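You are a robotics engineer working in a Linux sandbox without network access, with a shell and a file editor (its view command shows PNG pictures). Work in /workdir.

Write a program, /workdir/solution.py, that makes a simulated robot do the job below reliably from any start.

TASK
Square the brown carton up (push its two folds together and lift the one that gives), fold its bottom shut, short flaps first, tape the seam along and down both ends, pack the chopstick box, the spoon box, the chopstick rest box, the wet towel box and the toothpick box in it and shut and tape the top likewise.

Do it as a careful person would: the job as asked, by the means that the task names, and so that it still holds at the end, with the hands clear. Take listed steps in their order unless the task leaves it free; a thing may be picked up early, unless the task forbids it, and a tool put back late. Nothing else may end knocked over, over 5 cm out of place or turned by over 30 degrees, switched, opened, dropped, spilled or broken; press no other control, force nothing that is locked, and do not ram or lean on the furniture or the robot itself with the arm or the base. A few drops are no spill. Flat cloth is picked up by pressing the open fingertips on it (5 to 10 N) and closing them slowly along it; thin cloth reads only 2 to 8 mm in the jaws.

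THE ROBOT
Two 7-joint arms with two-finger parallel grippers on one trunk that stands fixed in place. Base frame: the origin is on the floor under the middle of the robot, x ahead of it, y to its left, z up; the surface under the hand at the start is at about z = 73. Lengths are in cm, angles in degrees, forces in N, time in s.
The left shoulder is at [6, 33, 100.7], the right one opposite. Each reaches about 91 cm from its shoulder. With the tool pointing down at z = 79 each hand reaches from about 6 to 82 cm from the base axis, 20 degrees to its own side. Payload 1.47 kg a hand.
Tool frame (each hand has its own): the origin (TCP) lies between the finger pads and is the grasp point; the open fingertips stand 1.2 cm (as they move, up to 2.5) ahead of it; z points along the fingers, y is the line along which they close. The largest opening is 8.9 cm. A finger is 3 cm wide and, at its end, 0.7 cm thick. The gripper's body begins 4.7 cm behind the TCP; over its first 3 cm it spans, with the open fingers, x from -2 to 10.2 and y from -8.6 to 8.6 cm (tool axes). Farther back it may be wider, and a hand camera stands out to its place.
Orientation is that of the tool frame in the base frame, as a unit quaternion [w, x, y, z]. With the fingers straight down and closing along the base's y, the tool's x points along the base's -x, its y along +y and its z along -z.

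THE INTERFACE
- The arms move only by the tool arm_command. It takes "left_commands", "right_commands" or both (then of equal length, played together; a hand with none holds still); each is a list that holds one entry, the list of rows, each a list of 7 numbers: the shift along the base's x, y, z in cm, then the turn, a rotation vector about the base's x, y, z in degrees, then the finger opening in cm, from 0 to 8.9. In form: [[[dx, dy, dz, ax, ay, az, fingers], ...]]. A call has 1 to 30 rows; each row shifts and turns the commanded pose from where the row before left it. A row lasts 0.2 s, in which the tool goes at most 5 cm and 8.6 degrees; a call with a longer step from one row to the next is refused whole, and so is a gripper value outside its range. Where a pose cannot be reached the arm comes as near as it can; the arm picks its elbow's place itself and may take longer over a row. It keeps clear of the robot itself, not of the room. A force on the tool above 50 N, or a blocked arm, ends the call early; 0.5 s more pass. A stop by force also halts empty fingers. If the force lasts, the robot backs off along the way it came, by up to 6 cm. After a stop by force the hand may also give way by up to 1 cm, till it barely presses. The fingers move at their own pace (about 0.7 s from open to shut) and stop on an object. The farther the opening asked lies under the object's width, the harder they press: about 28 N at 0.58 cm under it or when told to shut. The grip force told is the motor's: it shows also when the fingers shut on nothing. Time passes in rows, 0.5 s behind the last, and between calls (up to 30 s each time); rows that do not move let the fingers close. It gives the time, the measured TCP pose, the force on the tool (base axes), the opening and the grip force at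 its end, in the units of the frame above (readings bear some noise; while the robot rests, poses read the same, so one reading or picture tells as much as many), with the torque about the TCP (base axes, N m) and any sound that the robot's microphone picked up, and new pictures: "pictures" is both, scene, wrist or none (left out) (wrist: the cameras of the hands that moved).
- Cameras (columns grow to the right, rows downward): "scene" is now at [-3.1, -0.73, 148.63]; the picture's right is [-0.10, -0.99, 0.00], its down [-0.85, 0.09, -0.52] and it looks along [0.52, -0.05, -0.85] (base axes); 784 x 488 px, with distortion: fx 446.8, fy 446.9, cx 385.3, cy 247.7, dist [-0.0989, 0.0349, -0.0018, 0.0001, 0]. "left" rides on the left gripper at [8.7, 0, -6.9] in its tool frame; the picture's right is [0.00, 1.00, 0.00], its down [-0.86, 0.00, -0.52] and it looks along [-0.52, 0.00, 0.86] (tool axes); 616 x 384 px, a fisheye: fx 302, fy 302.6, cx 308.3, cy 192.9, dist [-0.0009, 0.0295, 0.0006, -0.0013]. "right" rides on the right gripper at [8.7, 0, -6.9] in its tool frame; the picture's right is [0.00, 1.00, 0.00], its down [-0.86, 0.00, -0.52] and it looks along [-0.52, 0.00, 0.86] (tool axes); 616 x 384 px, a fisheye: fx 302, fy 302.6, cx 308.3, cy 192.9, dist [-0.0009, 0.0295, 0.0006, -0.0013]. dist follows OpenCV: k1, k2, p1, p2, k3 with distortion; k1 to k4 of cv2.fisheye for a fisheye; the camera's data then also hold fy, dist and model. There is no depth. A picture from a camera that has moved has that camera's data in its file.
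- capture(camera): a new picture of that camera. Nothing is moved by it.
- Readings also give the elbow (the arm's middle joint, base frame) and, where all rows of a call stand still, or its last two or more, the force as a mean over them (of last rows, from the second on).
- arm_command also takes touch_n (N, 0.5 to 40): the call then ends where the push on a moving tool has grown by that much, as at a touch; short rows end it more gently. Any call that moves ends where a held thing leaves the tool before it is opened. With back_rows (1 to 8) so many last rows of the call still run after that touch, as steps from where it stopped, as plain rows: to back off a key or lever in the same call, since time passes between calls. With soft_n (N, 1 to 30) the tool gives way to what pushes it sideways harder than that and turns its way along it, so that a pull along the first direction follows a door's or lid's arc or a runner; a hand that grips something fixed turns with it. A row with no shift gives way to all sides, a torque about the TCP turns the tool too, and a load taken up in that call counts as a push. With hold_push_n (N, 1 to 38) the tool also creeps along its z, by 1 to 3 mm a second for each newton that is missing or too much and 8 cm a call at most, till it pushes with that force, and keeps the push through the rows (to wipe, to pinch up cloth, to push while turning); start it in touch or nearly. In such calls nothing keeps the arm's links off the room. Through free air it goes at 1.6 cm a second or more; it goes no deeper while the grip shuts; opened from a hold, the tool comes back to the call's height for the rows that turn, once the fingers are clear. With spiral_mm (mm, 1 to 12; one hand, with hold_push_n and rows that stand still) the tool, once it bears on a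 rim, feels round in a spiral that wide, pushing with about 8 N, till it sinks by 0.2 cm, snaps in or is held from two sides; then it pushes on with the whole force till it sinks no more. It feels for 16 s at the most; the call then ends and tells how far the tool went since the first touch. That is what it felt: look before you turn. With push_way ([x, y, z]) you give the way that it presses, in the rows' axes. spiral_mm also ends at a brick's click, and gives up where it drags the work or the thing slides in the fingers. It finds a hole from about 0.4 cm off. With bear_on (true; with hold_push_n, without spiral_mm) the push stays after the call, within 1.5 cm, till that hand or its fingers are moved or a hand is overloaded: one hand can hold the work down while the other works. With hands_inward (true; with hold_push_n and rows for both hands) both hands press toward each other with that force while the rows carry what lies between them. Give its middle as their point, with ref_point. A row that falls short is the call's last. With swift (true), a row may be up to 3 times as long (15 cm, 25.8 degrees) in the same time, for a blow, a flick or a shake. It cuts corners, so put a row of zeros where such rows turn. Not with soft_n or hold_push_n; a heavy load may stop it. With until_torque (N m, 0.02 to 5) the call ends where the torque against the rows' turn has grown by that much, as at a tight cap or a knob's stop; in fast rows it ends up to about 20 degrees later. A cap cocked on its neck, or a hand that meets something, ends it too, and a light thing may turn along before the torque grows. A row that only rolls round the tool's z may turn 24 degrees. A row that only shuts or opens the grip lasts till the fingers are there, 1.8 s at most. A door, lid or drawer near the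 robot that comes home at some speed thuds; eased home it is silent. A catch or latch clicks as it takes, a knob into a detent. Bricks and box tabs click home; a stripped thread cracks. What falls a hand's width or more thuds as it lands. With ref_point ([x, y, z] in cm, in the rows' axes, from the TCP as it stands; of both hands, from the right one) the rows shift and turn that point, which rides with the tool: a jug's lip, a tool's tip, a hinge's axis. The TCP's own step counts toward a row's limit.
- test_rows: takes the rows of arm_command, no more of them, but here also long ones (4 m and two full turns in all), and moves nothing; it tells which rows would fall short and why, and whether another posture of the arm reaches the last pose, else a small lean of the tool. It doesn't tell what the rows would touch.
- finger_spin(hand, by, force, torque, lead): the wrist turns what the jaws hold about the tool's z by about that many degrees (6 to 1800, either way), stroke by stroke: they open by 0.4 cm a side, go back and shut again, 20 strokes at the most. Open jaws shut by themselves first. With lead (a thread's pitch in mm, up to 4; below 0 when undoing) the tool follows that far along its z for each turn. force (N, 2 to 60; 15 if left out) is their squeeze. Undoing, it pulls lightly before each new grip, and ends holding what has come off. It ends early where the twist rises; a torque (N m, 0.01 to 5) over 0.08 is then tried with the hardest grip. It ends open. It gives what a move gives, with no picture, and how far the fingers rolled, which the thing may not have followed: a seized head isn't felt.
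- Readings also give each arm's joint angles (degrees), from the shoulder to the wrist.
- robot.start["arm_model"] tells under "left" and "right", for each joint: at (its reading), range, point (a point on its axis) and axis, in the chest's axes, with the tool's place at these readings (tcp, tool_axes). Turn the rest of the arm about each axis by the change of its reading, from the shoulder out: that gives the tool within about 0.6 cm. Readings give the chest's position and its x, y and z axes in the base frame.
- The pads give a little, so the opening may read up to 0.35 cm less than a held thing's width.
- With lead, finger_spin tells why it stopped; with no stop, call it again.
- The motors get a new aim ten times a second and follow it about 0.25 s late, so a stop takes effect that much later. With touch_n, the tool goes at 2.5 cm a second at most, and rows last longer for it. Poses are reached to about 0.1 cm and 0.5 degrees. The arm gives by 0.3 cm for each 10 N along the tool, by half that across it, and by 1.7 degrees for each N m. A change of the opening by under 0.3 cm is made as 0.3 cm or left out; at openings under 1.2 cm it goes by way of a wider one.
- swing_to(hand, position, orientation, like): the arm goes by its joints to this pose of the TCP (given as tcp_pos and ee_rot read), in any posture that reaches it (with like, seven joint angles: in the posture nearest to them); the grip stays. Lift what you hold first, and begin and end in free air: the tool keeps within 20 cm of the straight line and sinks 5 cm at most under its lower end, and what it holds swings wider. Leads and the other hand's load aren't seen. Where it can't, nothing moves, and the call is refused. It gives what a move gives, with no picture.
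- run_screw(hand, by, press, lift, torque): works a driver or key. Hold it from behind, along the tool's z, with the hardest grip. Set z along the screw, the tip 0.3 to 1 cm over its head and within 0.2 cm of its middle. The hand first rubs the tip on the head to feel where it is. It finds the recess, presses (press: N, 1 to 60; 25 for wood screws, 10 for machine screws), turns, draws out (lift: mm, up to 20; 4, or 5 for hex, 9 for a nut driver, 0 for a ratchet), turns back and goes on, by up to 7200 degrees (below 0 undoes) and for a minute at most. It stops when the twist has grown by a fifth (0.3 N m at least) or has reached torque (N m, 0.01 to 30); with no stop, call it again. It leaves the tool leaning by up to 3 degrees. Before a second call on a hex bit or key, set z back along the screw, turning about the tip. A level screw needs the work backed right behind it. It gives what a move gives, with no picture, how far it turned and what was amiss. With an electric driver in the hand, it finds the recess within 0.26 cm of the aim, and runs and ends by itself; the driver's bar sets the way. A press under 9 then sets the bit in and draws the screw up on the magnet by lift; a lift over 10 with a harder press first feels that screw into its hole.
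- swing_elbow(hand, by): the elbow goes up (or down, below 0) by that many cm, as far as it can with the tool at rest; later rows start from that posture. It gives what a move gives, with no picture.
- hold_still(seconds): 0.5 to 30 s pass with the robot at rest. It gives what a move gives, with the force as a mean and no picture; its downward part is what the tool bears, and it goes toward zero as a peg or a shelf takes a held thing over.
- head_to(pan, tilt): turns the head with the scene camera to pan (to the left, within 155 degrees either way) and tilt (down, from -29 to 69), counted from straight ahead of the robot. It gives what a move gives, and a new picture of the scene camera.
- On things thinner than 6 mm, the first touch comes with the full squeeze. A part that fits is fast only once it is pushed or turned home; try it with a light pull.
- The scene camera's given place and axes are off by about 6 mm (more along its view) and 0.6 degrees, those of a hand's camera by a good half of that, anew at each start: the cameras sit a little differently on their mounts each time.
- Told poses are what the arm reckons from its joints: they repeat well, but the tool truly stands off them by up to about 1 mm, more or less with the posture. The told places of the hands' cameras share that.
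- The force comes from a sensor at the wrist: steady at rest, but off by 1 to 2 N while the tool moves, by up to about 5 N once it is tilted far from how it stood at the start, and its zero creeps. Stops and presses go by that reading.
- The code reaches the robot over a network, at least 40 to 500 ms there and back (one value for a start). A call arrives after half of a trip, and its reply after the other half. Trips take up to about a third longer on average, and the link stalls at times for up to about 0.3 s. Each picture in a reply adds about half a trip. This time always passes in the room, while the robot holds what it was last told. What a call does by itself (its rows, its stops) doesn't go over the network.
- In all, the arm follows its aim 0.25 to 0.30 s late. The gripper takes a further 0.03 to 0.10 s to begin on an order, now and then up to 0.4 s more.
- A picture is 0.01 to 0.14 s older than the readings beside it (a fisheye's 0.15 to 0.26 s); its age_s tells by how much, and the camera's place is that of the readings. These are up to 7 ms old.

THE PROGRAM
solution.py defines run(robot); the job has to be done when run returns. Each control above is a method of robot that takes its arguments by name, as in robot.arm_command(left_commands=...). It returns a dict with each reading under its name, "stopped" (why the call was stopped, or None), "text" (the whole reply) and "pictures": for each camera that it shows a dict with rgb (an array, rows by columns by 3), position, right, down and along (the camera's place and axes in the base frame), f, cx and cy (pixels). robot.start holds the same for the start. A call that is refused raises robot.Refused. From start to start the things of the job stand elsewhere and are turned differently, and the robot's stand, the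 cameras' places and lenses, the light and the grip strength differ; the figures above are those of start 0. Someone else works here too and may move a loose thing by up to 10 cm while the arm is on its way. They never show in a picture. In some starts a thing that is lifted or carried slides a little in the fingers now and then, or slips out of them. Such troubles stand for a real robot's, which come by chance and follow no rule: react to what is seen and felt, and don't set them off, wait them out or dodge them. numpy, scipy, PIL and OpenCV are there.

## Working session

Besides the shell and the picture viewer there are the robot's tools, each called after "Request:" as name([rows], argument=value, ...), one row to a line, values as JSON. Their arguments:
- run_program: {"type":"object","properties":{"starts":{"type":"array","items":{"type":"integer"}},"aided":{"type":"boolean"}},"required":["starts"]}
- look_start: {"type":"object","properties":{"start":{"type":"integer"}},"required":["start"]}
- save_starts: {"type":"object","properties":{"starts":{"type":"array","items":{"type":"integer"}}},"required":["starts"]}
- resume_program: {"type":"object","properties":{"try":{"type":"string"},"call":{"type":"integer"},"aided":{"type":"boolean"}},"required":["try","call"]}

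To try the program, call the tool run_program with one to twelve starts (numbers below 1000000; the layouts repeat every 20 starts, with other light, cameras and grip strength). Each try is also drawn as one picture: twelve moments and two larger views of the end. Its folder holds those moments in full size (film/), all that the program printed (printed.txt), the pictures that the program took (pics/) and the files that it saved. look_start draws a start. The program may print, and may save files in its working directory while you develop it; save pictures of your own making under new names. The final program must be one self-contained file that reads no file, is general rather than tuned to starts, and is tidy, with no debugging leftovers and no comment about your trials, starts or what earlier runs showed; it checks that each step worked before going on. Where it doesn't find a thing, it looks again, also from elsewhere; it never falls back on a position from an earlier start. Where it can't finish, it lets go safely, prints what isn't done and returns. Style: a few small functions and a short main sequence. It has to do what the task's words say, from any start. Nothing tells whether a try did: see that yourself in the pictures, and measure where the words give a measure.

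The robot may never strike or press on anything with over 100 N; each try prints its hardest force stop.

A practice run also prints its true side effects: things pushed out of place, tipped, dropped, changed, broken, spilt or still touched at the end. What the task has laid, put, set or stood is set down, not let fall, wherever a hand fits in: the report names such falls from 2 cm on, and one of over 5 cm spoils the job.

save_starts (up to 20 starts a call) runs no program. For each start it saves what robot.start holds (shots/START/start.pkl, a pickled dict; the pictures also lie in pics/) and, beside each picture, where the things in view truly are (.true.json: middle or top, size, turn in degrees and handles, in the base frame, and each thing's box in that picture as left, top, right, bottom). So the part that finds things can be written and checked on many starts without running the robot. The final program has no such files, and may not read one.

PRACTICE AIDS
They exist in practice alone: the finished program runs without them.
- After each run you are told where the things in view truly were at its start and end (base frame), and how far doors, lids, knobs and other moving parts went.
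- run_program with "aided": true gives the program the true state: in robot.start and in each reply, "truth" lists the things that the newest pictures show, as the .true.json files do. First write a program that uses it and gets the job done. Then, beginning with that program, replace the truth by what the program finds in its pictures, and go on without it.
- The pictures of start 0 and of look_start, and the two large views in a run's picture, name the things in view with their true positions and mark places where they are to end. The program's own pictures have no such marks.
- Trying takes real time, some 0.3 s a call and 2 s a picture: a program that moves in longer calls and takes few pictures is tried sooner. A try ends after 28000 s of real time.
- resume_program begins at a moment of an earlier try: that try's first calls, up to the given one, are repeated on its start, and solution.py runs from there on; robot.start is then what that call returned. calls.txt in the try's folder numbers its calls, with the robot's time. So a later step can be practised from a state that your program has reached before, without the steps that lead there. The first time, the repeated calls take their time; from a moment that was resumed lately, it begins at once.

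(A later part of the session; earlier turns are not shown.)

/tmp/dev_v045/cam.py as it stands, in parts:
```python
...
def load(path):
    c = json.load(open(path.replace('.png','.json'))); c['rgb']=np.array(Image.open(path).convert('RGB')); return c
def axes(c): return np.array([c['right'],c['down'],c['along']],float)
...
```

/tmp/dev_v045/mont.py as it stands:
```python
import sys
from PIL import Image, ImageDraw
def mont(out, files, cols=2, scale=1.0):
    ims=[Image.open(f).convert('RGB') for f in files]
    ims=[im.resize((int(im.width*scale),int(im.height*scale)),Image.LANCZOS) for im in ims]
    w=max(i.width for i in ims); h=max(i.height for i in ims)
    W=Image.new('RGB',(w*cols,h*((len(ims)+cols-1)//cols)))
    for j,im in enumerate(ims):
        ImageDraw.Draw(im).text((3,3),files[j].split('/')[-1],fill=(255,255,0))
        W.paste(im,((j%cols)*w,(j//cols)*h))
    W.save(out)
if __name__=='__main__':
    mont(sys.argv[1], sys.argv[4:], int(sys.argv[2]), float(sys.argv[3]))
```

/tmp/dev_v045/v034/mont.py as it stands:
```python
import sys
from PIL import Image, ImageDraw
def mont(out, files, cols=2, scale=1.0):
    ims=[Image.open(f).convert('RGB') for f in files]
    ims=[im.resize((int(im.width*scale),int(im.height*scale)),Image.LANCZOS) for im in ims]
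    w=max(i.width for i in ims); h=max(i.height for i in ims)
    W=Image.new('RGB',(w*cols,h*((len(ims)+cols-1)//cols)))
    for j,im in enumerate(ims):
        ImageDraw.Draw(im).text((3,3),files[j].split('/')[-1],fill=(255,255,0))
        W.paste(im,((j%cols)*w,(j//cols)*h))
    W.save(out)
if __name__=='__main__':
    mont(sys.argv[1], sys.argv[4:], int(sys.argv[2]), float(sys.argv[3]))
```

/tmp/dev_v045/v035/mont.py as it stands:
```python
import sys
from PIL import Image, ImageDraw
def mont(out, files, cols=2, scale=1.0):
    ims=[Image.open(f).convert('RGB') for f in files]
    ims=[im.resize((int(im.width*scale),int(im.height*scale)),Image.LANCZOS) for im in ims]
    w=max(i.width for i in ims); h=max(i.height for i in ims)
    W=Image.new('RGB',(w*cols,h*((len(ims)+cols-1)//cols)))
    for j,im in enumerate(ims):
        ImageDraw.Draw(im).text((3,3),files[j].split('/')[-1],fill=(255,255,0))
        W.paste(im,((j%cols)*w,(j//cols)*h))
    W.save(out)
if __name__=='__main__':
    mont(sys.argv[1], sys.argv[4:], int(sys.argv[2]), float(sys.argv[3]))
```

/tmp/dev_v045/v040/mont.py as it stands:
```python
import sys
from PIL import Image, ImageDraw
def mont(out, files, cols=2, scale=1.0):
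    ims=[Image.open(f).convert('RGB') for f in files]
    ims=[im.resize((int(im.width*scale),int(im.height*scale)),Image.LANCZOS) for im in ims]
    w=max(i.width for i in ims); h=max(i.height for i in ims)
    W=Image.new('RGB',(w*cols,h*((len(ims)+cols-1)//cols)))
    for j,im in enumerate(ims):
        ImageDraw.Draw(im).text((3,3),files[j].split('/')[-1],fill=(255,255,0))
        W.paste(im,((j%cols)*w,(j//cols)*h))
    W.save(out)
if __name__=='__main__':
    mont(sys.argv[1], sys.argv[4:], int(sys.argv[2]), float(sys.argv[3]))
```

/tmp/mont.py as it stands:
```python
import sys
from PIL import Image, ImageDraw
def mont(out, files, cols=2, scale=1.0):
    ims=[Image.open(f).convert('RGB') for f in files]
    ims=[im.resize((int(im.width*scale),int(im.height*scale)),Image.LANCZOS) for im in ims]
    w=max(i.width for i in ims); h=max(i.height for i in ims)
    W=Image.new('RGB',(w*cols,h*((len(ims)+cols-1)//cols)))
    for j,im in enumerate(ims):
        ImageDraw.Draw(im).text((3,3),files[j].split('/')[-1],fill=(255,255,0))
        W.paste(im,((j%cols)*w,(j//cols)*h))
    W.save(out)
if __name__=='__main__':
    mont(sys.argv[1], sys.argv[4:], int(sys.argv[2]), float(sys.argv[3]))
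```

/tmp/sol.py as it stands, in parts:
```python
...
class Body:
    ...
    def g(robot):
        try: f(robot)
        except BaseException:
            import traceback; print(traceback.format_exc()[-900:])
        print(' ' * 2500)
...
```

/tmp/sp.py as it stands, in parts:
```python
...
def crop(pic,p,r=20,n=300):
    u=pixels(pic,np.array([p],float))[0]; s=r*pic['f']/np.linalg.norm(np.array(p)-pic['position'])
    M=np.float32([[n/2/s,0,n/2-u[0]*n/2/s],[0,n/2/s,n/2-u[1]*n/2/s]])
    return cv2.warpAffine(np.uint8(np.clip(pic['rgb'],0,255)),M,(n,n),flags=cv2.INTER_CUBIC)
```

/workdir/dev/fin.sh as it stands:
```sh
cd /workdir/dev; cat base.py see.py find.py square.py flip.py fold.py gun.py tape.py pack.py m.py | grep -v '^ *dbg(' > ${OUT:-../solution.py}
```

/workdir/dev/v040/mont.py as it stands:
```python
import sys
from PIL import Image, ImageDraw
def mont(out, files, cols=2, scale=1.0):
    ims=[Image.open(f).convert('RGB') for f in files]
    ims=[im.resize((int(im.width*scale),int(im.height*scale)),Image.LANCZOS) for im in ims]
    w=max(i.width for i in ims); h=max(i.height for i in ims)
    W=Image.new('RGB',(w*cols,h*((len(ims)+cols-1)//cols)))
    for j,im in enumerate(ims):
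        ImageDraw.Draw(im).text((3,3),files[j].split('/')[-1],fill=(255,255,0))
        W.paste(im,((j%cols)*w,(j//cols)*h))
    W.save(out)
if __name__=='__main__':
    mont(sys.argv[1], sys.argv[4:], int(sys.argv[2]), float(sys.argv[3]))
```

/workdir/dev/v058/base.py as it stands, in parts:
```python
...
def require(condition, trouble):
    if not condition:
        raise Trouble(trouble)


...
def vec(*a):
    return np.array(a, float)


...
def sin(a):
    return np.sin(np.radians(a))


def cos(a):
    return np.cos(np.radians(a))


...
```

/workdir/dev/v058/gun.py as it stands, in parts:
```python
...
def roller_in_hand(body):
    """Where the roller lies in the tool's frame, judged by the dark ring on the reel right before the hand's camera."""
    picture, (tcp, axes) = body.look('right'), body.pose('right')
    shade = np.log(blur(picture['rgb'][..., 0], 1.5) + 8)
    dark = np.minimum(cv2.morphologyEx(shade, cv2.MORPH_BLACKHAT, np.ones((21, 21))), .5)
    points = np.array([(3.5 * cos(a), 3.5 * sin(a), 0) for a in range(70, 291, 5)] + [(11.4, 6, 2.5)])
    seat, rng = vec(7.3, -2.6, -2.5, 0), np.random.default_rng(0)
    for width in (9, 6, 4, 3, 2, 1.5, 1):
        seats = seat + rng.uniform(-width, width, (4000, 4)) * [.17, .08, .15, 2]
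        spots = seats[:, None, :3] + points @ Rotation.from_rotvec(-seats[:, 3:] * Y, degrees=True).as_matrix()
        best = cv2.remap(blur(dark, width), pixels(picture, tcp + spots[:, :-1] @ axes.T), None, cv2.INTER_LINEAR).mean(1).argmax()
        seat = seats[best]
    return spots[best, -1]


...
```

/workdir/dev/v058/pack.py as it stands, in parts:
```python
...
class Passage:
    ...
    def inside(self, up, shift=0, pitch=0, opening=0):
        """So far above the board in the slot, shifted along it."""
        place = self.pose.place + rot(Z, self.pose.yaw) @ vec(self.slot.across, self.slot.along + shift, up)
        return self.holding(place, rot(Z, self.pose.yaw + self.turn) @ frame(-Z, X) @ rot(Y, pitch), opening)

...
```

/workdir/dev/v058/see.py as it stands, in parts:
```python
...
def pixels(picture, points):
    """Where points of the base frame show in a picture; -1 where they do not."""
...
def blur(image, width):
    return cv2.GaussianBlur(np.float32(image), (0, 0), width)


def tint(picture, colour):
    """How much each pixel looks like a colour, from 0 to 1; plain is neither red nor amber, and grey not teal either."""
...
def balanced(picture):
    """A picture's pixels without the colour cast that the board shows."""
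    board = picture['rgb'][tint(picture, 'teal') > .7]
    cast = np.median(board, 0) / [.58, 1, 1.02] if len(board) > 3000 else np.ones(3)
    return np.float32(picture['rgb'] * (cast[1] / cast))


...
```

View /workdir/v/ends.png

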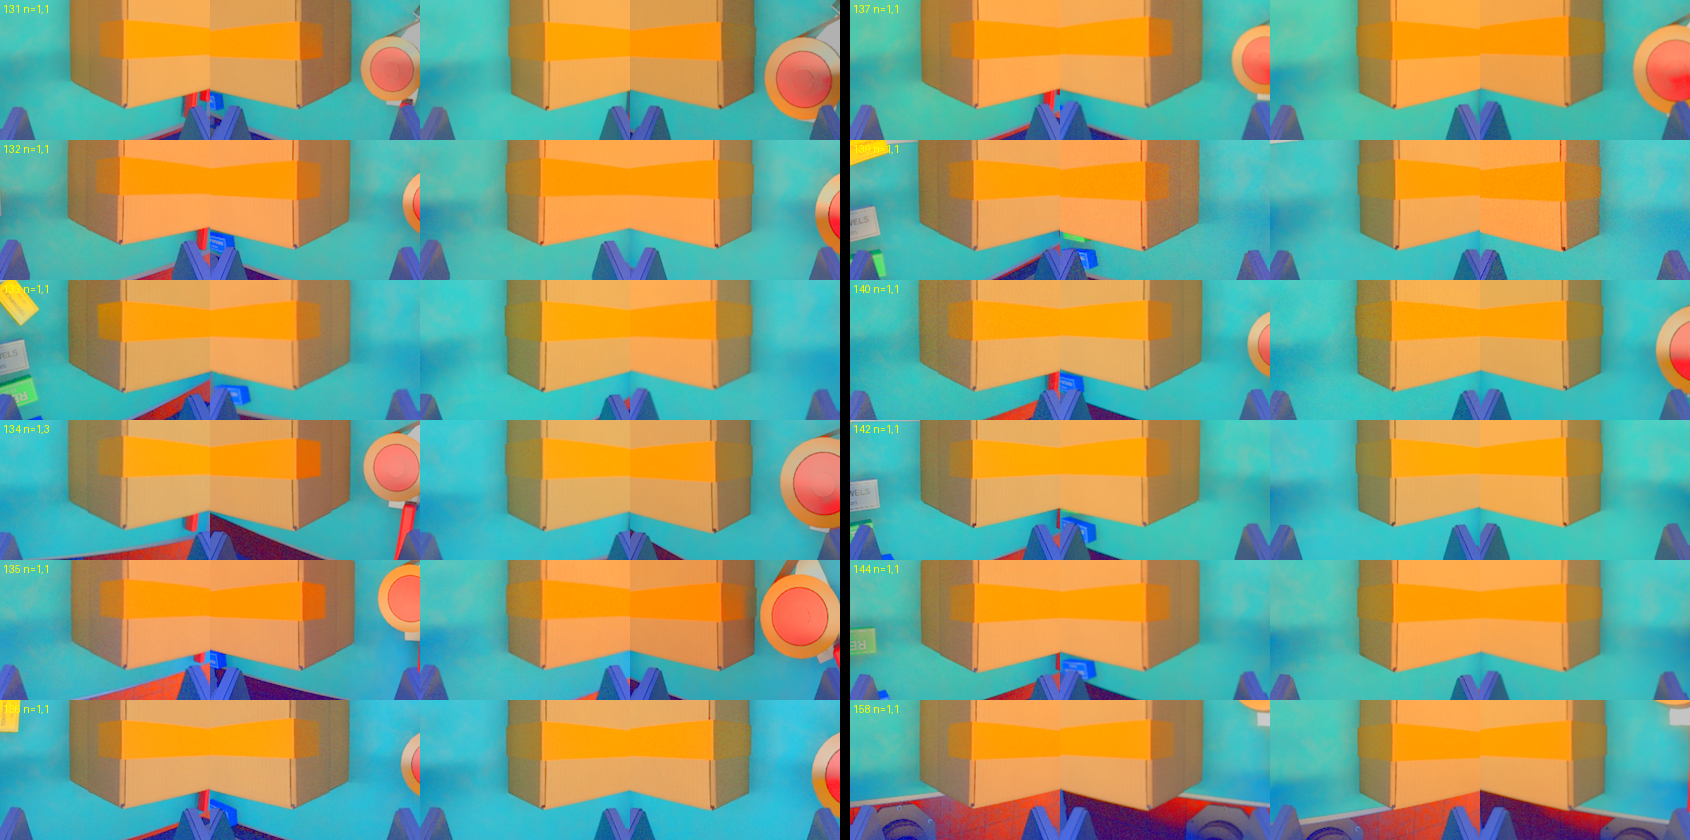

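View /workdir/v/a.png

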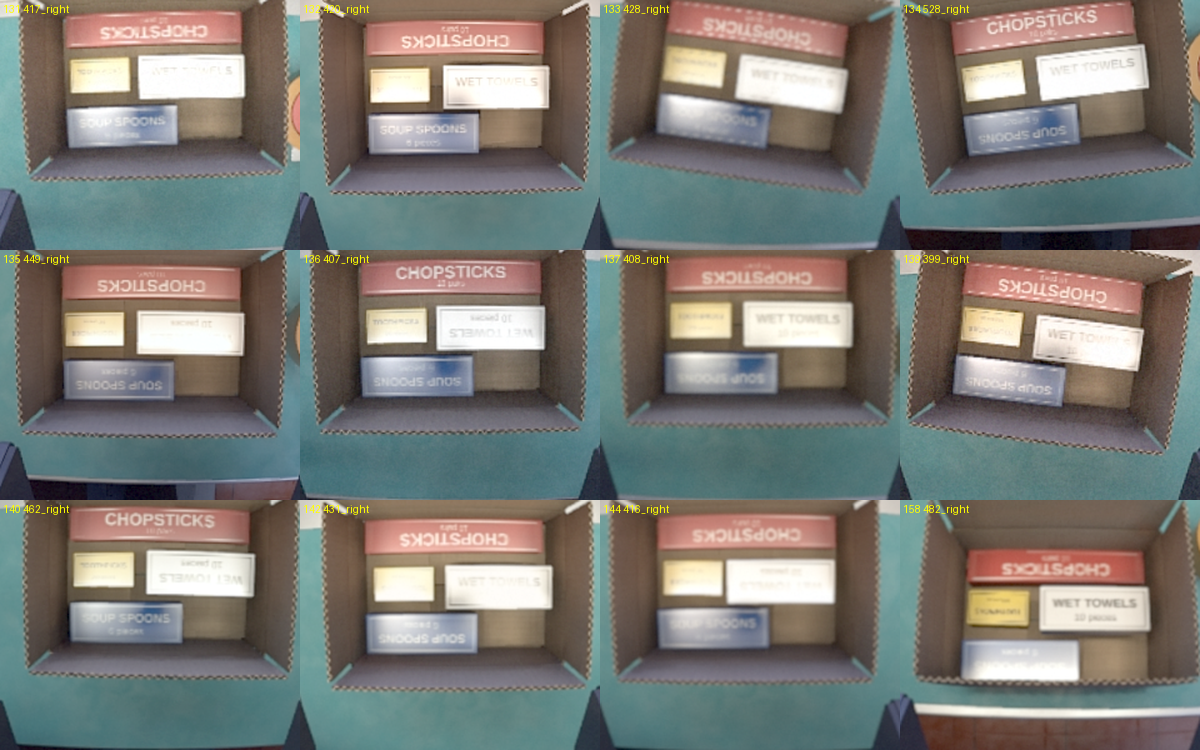

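```bash
cd /workdir; cat > /tmp/green.py <<'E'
import glob, json, os, numpy as np
from PIL import Image, ImageDraw
exec(open('/workdir/dev/base.py').read()); exec(open('/workdir/dev/see.py').read())
import sys
T=[]
for d in sorted(glob.glob(f'/workdir/runs/{sys.argv[1]}_start*')):
    best=(0,)
    for f in glob.glob(d+'/pics/*_right.json'):
        c=json.load(open(f))
        if abs(c['position'][1])<13 and abs(c['right'][2])<.1 and c['position'][2]>120:
            im=Image.open(f[:-5]+'.png').convert('RGB').crop((228,112,388,242)); s=(tint({'rgb':np.asarray(im)},'green')>.7).sum()
            if s>best[0]: best=s,im
    im=best[1]; ImageDraw.Draw(im).text((3,3),d.split('start')[1],fill=(255,255,0)); T.append(im)
W=Image.new('RGB',(160*6,130*2))
for i,t in enumerate(T): W.paste(t,(i%6*160,i//6*130))
W.save('/workdir/v/a.png')
E
python3 /tmp/green.py 058; ls runs/058_start134/pics/*.png | sed 's/.*\///' | awk -F_ '$1>540' | tr '\n' ' '; sed -n '560,760p' runs/058_start134/calls.txt | awk '{printf "%s:%s:%s ", $1,$2,substr($4,1,4)}'
```

```text
561_scene.png 562_scene.png 566_right.png 576_scene.png 580_right.png 585_right.png 588_right.png 591_right.png 593_scene.png 599_right.png 605_right.png 619_scene.png 623_right.png 625_scene.png 629_right.png 631_scene.png 642_scene.png 646_right.png 648_scene.png 652_right.png 654_scene.png 664_scene.png 665_scene.png 669_right.png 675_left.png 677_right.png 686_scene.png 690_right.png 695_right.png 697_scene.png 703_right.png 709_right.png 751_scene.png 752_scene.png 756_right.png 762_left.png 764_right.png 772_scene.png 776_right.png 781_right.png 786_right.png 789_right.png 791_scene.png 797_right.png 803_right.png 844_scene.png 845_scene.png 849_right.png 855_left.png 857_right.png 560:1105.4:arm_ 561:1107.0:arm_ 562:1108.1:hold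 563:1108.2:capt 564:1115.1:arm_ 565:1119.4:arm_ 566:1120.7:arm_ 567:1122.4:arm_ 568:1123.5:hold 569:1123.5:capt 570:1124.8:arm_ 571:1126.2:arm_ 572:1128.9:arm_ 573:1129.9:arm_ 574:1131.1:arm_ 575:1133.6:arm_ 576:1134.9:arm_ 577:1135.9:arm_ 578:1138.6:arm_ 579:1143.5:arm_ 580:1144.6:arm_ 581:1146.1:arm_ 582:1148.5:arm_ 583:1148.6:capt 584:1153.2:swin 585:1154.4:arm_ 586:1155.5:hold 587:1155.6:capt 588:1157.1:arm_ 589:1157.2:capt 590:1162.3:swin 591:1164.5:arm_ 592:1165.6:hold 593:1165.7:capt 594:1168.8:arm_ 595:1168.9:capt 596:1177.9:swin 597:1180.1:arm_ 598:1186.0:arm_ 599:1187.7:arm_ 600:1194.3:arm_ 601:1200.9:arm_ 602:1207.2:arm_ 603:1208.6:arm_ 604:1210.6:arm_ 605:1213.3:arm_ 606:1213.4:capt 607:1216.0:swin 608:1217.6:arm_ 609:1218.7:hold 610:1218.8:capt 611:1220.5:arm_ 612:1220.6:capt 613:1225.4:swin 614:1227.9:arm_ 615:1229.0:hold 616:1229.0:capt 617:1230.9:arm_ 618:1231.0:capt 619:1238.4:swin 620:1240.5:arm_ 621:1246.5:arm_ 622:1248.1:arm_ 623:1251.3:arm_ 624:1253.5:arm_ 625:1254.9:arm_ 626:1256.9:arm_ 627:1259.6:arm_ 628:1259.7:capt 629:1261.0:capt 630:1264.1:swin 631:1267.3:arm_ 632:1268.3:hold 633:1268.4:capt 634:1272.3:arm_ 635:1275.2:swin 636:1277.8:swin 637:1279.8:arm_ 638:1280.9:hold 639:1281.0:capt 640:1282.2:hold 641:1282.3:capt 642:1284.6:arm_ 643:1287.6:swin 644:1290.2:arm_ 645:1292.3:arm_ 646:1293.3:arm_ 647:1294.4:arm_ 648:1295.4:arm_ 649:1296.2:arm_ 650:1296.3:capt 651:1298.2:swin 652:1301.0:arm_ 653:1302.1:hold 654:1302.2:capt 655:1306.0:arm_ 656:1308.1:swin 657:1309.7:arm_ 658:1310.8:hold 659:1310.9:capt 660:1312.7:arm_ 661:1312.8:capt 662:1317.7:arm_ 663:1319.1:arm_ 664:1321.7:arm_ 665:1323.2:arm_ 666:1324.3:hold 667:1324.3:capt 668:1331.2:arm_ 669:1335.5:arm_ 670:1336.5:arm_ 671:1338.3:arm_ 672:1339.4:hold 673:1339.5:capt 674:1340.6:arm_ 675:1342.0:arm_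 676:1343.4:arm_ 677:1344.9:arm_ 678:1345.7:arm_ 679:1348.7:arm_ 680:1352.8:arm_ 681:1353.8:arm_ 682:1354.8:arm_ 683:1355.8:arm_ 684:1357.0:arm_ 685:1359.3:arm_ 686:1361.9:arm_ 687:1363.4:arm_ 688:1367.4:arm_ 689:1372.4:arm_ 690:1373.4:arm_ 691:1379.3:arm_ 692:1383.2:arm_ 693:1384.5:arm_ 694:1385.8:arm_ 695:1386.8:arm_ 696:1387.6:arm_ 697:1390.9:arm_ 698:1392.1:arm_ 699:1393.3:arm_ 700:1394.2:arm_ 701:1396.5:arm_ 702:1400.5:arm_ 703:1403.3:arm_ 704:1404.4:arm_ 705:1405.4:arm_ 706:1408.6:arm_ 707:1414.1:arm_ 708:1420.7:arm_ 709:1424.2:arm_ 710:1428.6:arm_ 711:1431.1:arm_ 712:1434.3:arm_ 713:1435.3:arm_ 714:1435.4:capt 715:1437.2:capt 716:1438.7:swin 717:1441.3:arm_ 718:1442.4:hold 719:1442.5:capt 720:1445.7:arm_ 721:1447.4:swin 722:1449.4:swin 723:1451.8:arm_ 724:1452.9:hold 725:1453.0:capt 726:1454.2:hold 727:1454.3:capt 728:1456.6:arm_ 729:1459.5:swin 730:1462.1:arm_ 731:1464.1:arm_ 732:1465.5:arm_ 733:1466.6:arm_ 734:1468.0:arm_ 735:1468.0:capt 736:1469.6:swin 737:1472.2:arm_ 738:1473.3:hold 739:1473.4:capt 740:1476.3:arm_ 741:1478.0:swin 742:1480.4:arm_ 743:1481.5:hold 744:1481.6:capt 745:1485.7:arm_ 746:1487.1:swin 747:1489.1:arm_ 748:1490.2:hold 749:1490.3:capt 750:1491.9:arm_ 751:1493.0:hold 752:1493.1:capt 753:1495.1:arm_ 754:1495.2:capt 755:1500.2:arm_ 756:1501.8:arm_ 757:1504.4:arm_ 758:1506.6:arm_ 759:1507.7:hold 760:1507.8:capt 
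```

View /workdir/v/a.png

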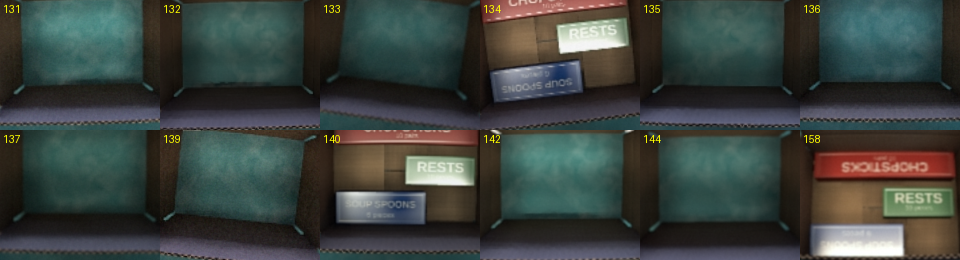

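View /workdir/runs/058_start134/film.png

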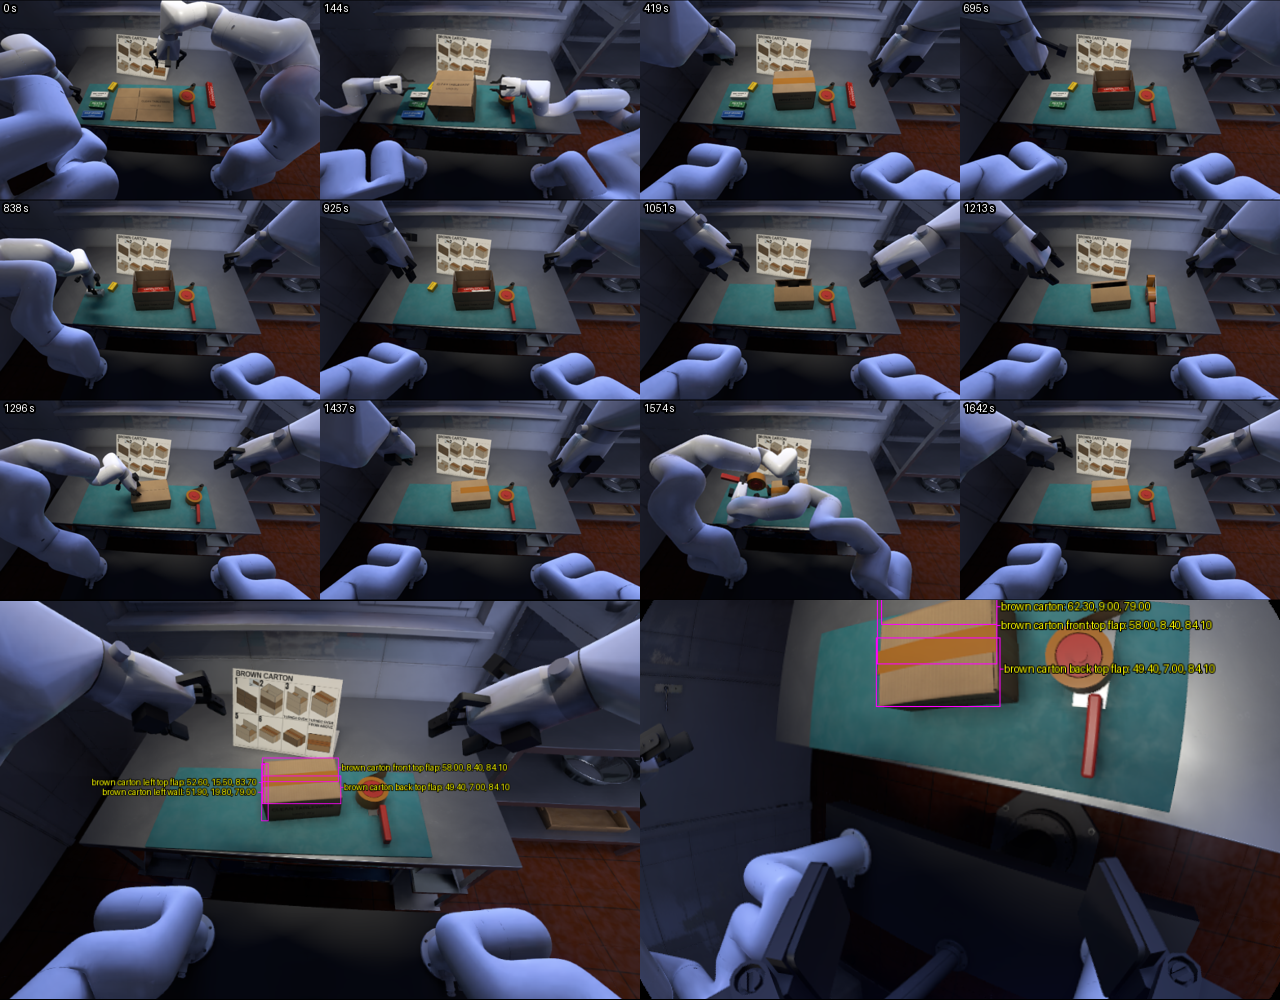

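```bash
cd /workdir; sed -i "s/s=(tint({'rgb':np.asarray(im)},'green')>.7).sum()/s=np.prod([float((tint({'rgb':np.asarray(im)},k)>.7).sum()) for k in ('green','red','blue')])/" /tmp/green.py; python3 /tmp/green.py 058; cp v/a.png v/g.png; cd runs/058_start134/pics; python3 /workdir/dev/mont.py /workdir/v/a.png 3 .72 599_right.png 605_right.png 619_scene.png 703_right.png 709_right.png 756_right.png 797_right.png 803_right.png 764_right.png
```

```text
Traceback (most recent call last):
  File "/tmp/green.py", line 13, in <module>
    im=best[1]; ImageDraw.Draw(im).text((3,3),d.split('start')[1],fill=(255,255,0)); T.append(im)
       ~~~~^^^
IndexError: tuple index out of range
```

View /workdir/v/g.png

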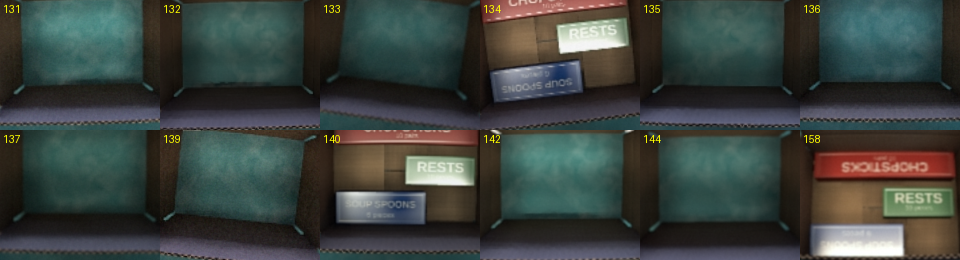

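View /workdir/v/a.png

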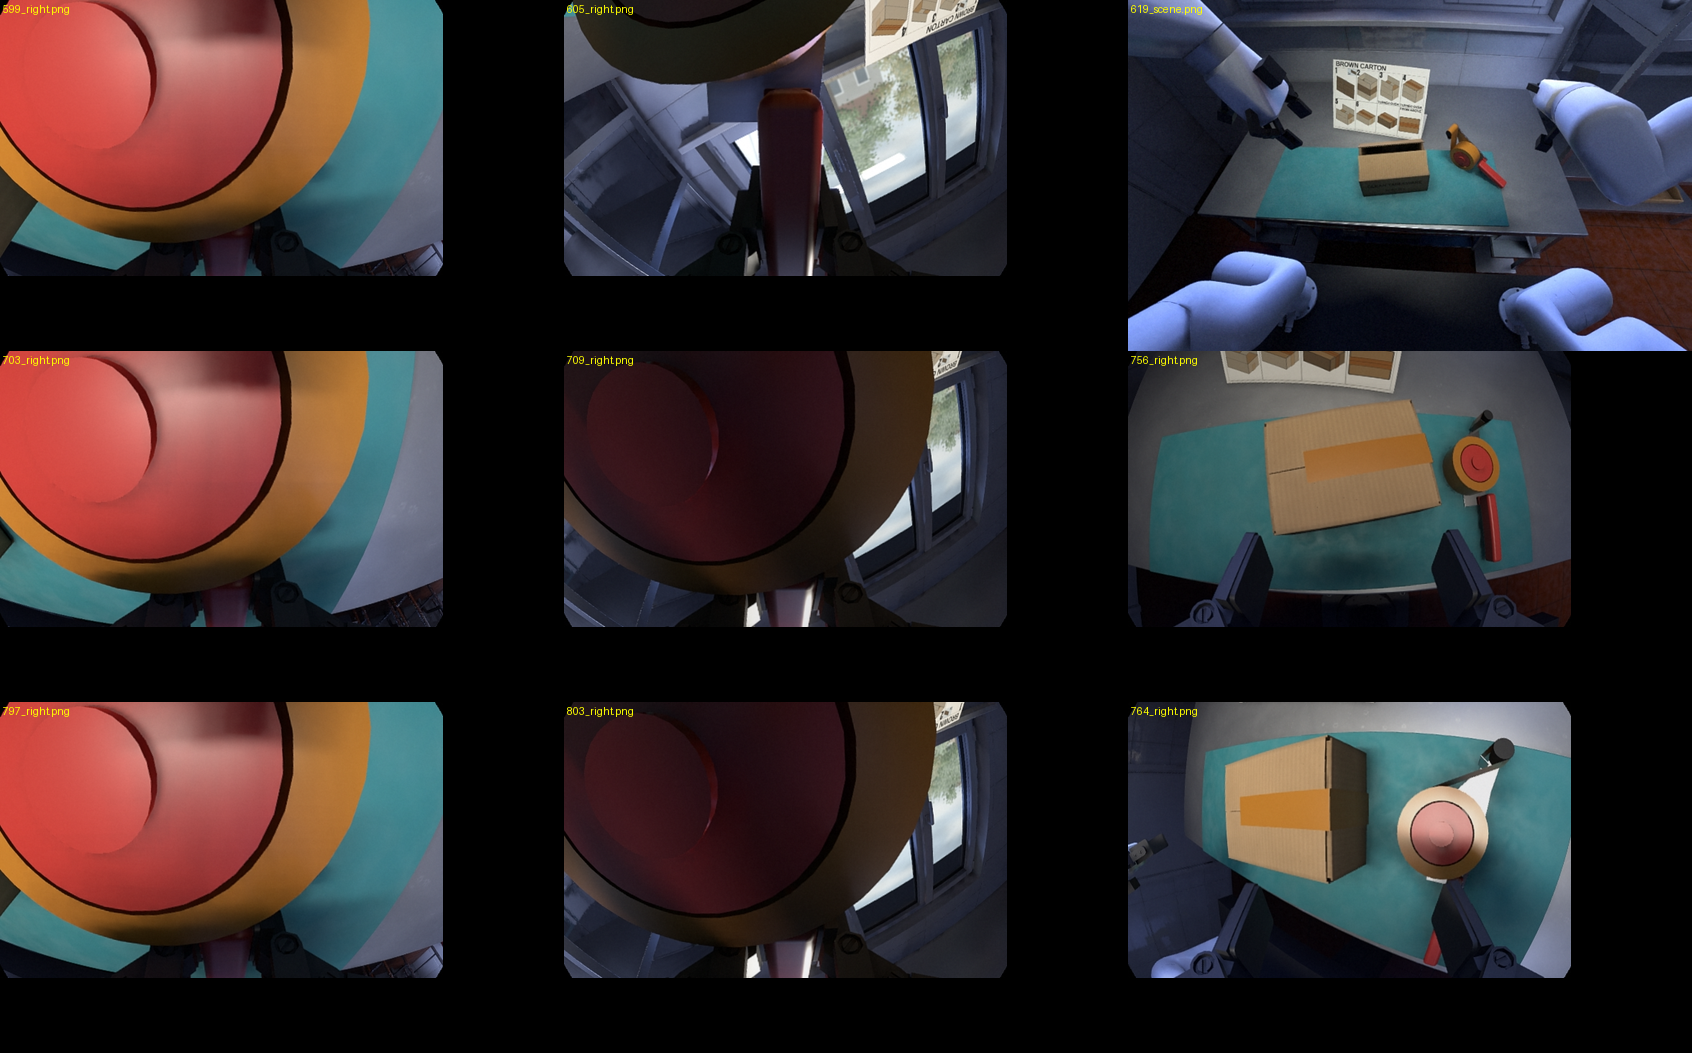

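```bash
cd /workdir; cat > /tmp/ring.py <<'E'
import glob, json, os, sys
from PIL import Image
exec(open('/workdir/dev/base.py').read()); exec(open('/workdir/dev/see.py').read())
from multiprocessing import Pool
def fitring(f):
    c=json.load(open(f)); pic={**c,'rgb':np.asarray(Image.open(f[:-5]+'.png').convert('RGB'))}; pic['position']=vec(*c['position']); pic['rgb']=balanced(pic)
    C=np.transpose([c['right'],c['down'],c['along']]); T=np.transpose([[0,1,0],[-.857,0,-.515],[-.515,0,.857]]); axes=C@T.T; tcp=pic['position']-axes@vec(8.7,0,-6.9)
    shade = np.log(blur(pic['rgb'][..., 0], 1.5) + 8)
    dark = np.minimum(cv2.morphologyEx(shade, cv2.MORPH_BLACKHAT, np.ones((21, 21))), .5)
    points = np.array([(3.5 * cos(a), 3.5 * sin(a), 0) for a in range(70, 291, 5)] + [(11.4, 6, 2.5)])
    seat, rng = vec(7.3, -2.6, -2.5, 0), np.random.default_rng(0)
    for width in (9, 6, 4, 3, 2, 1.5, 1):
        seats = seat + rng.uniform(-width, width, (4000, 4)) * [.17, .08, .15, 2]
        spots = seats[:, None, :3] + points @ Rotation.from_rotvec(-seats[:, 3:] * Y, degrees=True).as_matrix()
        sc = cv2.remap(blur(dark, width), pixels(pic, tcp + spots[:, :-1] @ axes.T), None, cv2.INTER_LINEAR).mean(1); best=sc.argmax()
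        seat = seats[best]
    return float(sc.max()), spots[best,-1], f
J=[]
for d in sorted(glob.glob('/workdir/runs/04[0258]_start*')+glob.glob('/workdir/runs/05[568]_start*')):
    F=sorted(glob.glob(d+'/pics/*_right.json'),key=lambda f:int(os.path.basename(f).split('_')[0])); C=[json.load(open(f)) for f in F]
    for i in range(len(F)-1):
        if C[i]['position'][2]<85 and C[i+1]['along'][0]>.6: J+=[F[i],F[i+1]]
R=[fitring(f) for f in J]
A=sorted([(b[0],a[0],np.round(b[1]-a[1],1),b[2][14:]) for a,b in zip(R[::2],R[1::2])],key=lambda r:r[0])
print(len(A)); [print(round(r[0],2),round(r[1],2),*r[2:]) for r in A[:14]]; print('seat scores',np.round(sorted(r[1] for r in A)[:8],2))
print('big slides'); [print(round(r[0],2),*r[2:]) for r in A if np.linalg.norm(r[2][::2])>1]
E
time python3 /tmp/ring.py
```

```text
164
0.14 0.42 [-2.1  0.4  0.1] 058_start134/pics/605_right.json
0.16 0.5 [-2.4  0.4 -1.7] 045_start77/pics/483_right.json
0.2 0.46 [-2.1  0.3 -1.8] 040_start43/pics/168_right.json
0.37 0.43 [-0.1 -0.1 -0.2] 042_start78/pics/183_right.json
0.39 0.43 [-0.1 -0.  -0.3] 042_start78/pics/557_right.json
0.42 0.42 [-0.1 -0.  -0.1] 048_start109/pics/479_right.json
0.42 0.42 [-0.1 -0.  -0.1] 048_start109/pics/169_right.json
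0.42 0.42 [-0.1 -0.   0.2] 058_start134/pics/186_right.json
0.42 0.42 [-0.1 -0.   0. ] 058_start134/pics/803_right.json
0.42 0.42 [-0.1  0.   0.2] 058_start134/pics/709_right.json
0.42 0.42 [-0.1 -0.1 -0.6] 042_start66/pics/491_right.json
0.42 0.42 [-0.  -0.  -0.3] 040_start44/pics/171_right.json
0.42 0.42 [-0.  -0.  -0.5] 040_start44/pics/469_right.json
0.42 0.44 [-0.1 -0.   0. ] 045_start85/pics/176_right.json
seat scores [0.42 0.42 0.42 0.42 0.42 0.42 0.42 0.42]
big slides
0.14 [-2.1  0.4  0.1] 058_start134/pics/605_right.json
0.16 [-2.4  0.4 -1.7] 045_start77/pics/483_right.json
0.2 [-2.1  0.3 -1.8] 040_start43/pics/168_right.json
0.5 [ 0.2 -0.1  1.5] 045_start75/pics/496_right.json
0.5 [ 0.2 -0.   1.1] 058_start140/pics/171_right.json
real	1m24.153s
user	1m4.027s
sys	0m10.901s
```

```bash
cd /workdir/dev; python3 - <<'E'
s=open('gun.py').read()
old="""        best = cv2.remap(blur(dark, width), pixels(picture, tcp + spots[:, :-1] @ axes.T), None, cv2.INTER_LINEAR).mean(1).argmax()
        seat = seats[best]
    return spots[best, -1]
"""
new="""        scores = cv2.remap(blur(dark, width), pixels(picture, tcp + spots[:, :-1] @ axes.T), None, cv2.INTER_LINEAR).mean(1)
        seat = seats[scores.argmax()]
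    require(scores.max() > .27, 'the tape gun does not sit right in the jaws')
    return spots[scores.argmax(), -1]
"""
assert old in s; open('gun.py','w').write(s.replace(old,new))
E
cd ..; grep -h -E '^[a-z_]+: ' runs/04[58]_*/printed.txt runs/05[568]_*/printed.txt | grep -v -E '^(left|right)_' | sed -E 's/row [0-9]+/row n/; s/; the commanded.*//' | cut -c1-110 | sort | uniq -c | sort -rn
cat > /tmp/green.py <<'E'
import glob, json, os, sys, numpy as np
from PIL import Image, ImageDraw
T=[]
for d in sorted(glob.glob(f'/workdir/runs/{sys.argv[1]}_start*')):
    F=sorted(glob.glob(d+'/pics/*_right.json'),key=lambda f:int(os.path.basename(f).split('_')[0])); S=[]
    for f in F:
        c=json.load(open(f))
        if abs(c['position'][1])<13 and abs(c['right'][2])<.1 and c['position'][2]>120:
            im=Image.open(f[:-5]+'.png').convert('RGB').crop((228,112,388,242)); a=np.asarray(im,float)[35:95,80:150]
            S.append((((a[...,1]>1.15*a[...,0])&(a[...,1]>1.12*a[...,2])&(a[...,1]>90)).sum(),im))
    im=max(S[-5:],key=lambda s:s[0])[1]; ImageDraw.Draw(im).text((3,3),d.split('start')[1],fill=(255,255,0)); T.append(im)
W=Image.new('RGB',(160*6,130*2))
for i,t in enumerate(T): W.paste(t,(i%6*160,i//6*130))
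W.save('/workdir/v/g.png')
E
python3 /tmp/green.py 058
```

```text
     11 pack: stopped in row n (left hand): the held thing left the tool
      8 pack: the toothpick box does not go in
      5 seal: the right hand fell short of its aim
      3 pack: the right hand fell short of its aim
      2 seal: something is in the way of the tape gun
      2 pack: the toothpick box is not in the jaws
      2 pack: stopped in row n (right hand): the held thing left the tool
      1 square: stopped in row n (right hand): the force on the tool passed its limit at 50 N (the readings are from a
      1 seal: the tape gun has slid in the jaws
      1 seal: the tape does not take
      1 seal: stopped in row n (right hand): the held thing left the tool
      1 seal: stopped in row n (right hand): the force on the tool passed its limit at 60 N (the readings are from aft
      1 seal: stopped in row n (right hand): the arm was blocked (hand on the other arm)
      1 pack: the spoon box is not in the jaws
      1 pack: the chopstick rest box is not in the jaws
      1 pack: the chopstick rest box does not go in
      1 pack: something was in the way of the spoon box
```

View /workdir/v/g.png

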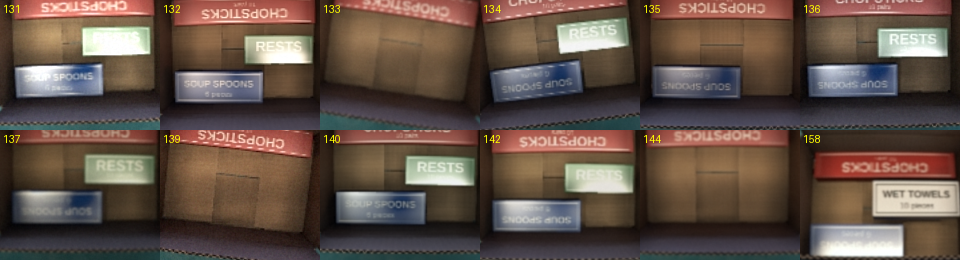

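```bash
cd /workdir; cat > dev/inside.py <<'E'
import sys, glob, json, os, numpy as np
from PIL import Image, ImageDraw
# inside.py run : per start the last four steep views into the carton and the last scene of the film
dirs=sorted(glob.glob(f'/workdir/runs/{sys.argv[1]}_start*')); W=Image.new('RGB',(2*810,130*((len(dirs)+1)//2)))
for k,d in enumerate(dirs):
    S=[]
    for f in sorted(glob.glob(d+'/pics/*_right.json'),key=lambda f:int(os.path.basename(f).split('_')[0])):
        c=json.load(open(f))
        if abs(c['position'][1])<13 and abs(c['right'][2])<.1 and c['position'][2]>120: S.append(Image.open(f[:-5]+'.png').convert('RGB').crop((228,100,388,245)).resize((143,130)))
    end=Image.open(sorted(glob.glob(d+'/film/*.png'))[-1]).convert('RGB'); w,h=end.size
    x,y=k%2*810,k//2*130
    for j,im in enumerate(S[-4:]): W.paste(im,(x+143*j,y))
    W.paste(end.crop((w*.15,h*.1,w*.85,h*.75)).resize((228,130),Image.LANCZOS),(x+572,y)); ImageDraw.Draw(W).text((x+3,y+3),d.split('start')[1],fill=(255,255,0))
W.save('/workdir/v/a.png')
E
python3 dev/inside.py 058
```

```text
(no output)
```

View /workdir/v/a.png

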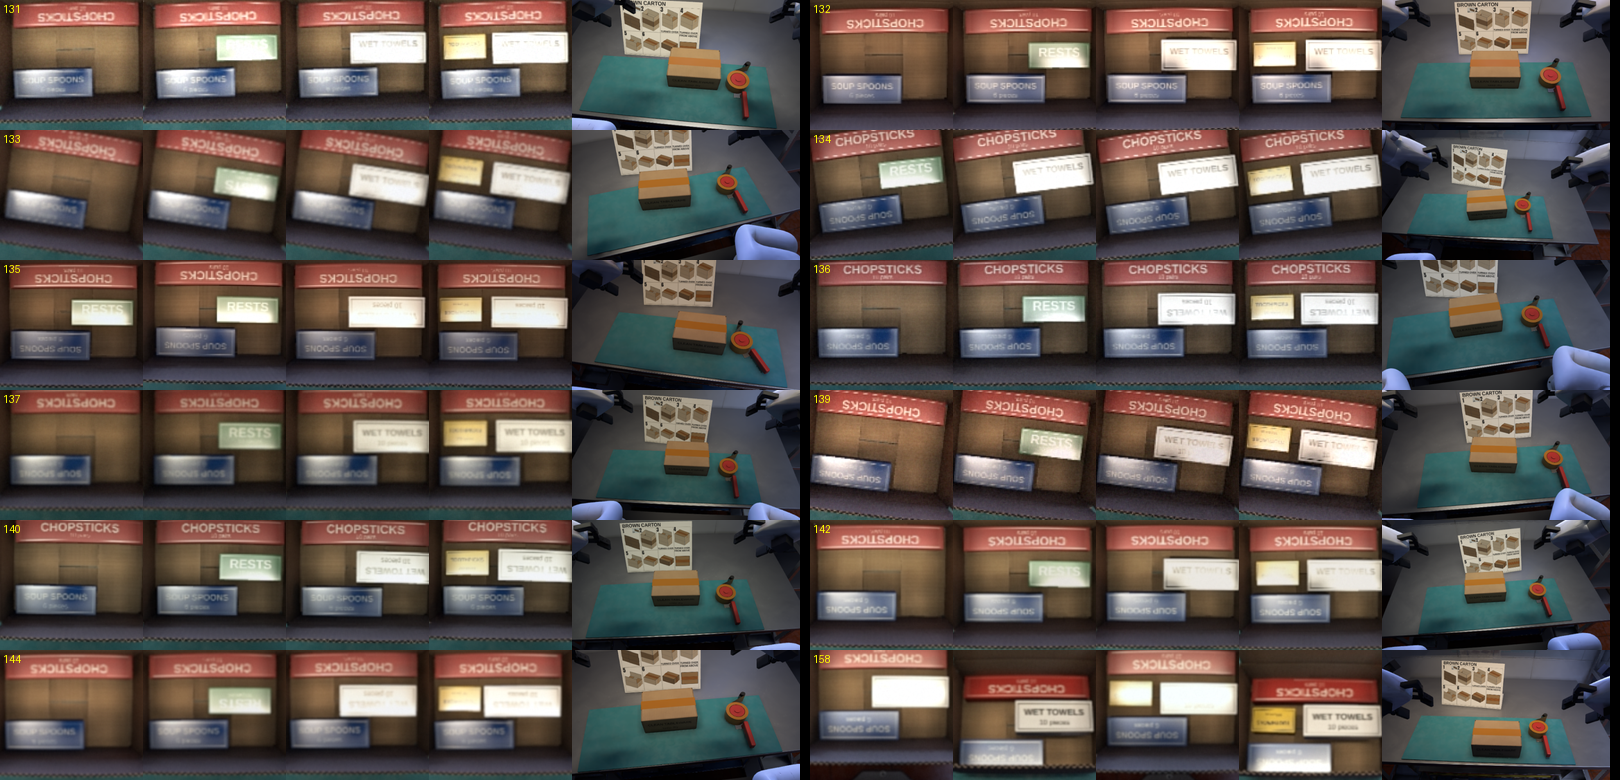

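```bash
cd /workdir; sh dev/fin.sh; diff solution.py dev/final_058.py; grep -n -i -E "dbg|truth|open\(|pickle|aided" solution.py; cp solution.py dev/final_059.py; python3 -c "import solution"
```

```text
796,799c796,798
<         scores = cv2.remap(blur(dark, width), pixels(picture, tcp + spots[:, :-1] @ axes.T), None, cv2.INTER_LINEAR).mean(1)
<         seat = seats[scores.argmax()]
<     require(scores.max() > .27, 'the tape gun does not sit right in the jaws')
<     return spots[scores.argmax(), -1]
---
>         best = cv2.remap(blur(dark, width), pixels(picture, tcp + spots[:, :-1] @ axes.T), None, cv2.INTER_LINEAR).mean(1).argmax()
>         seat = seats[best]
>     return spots[best, -1]
```

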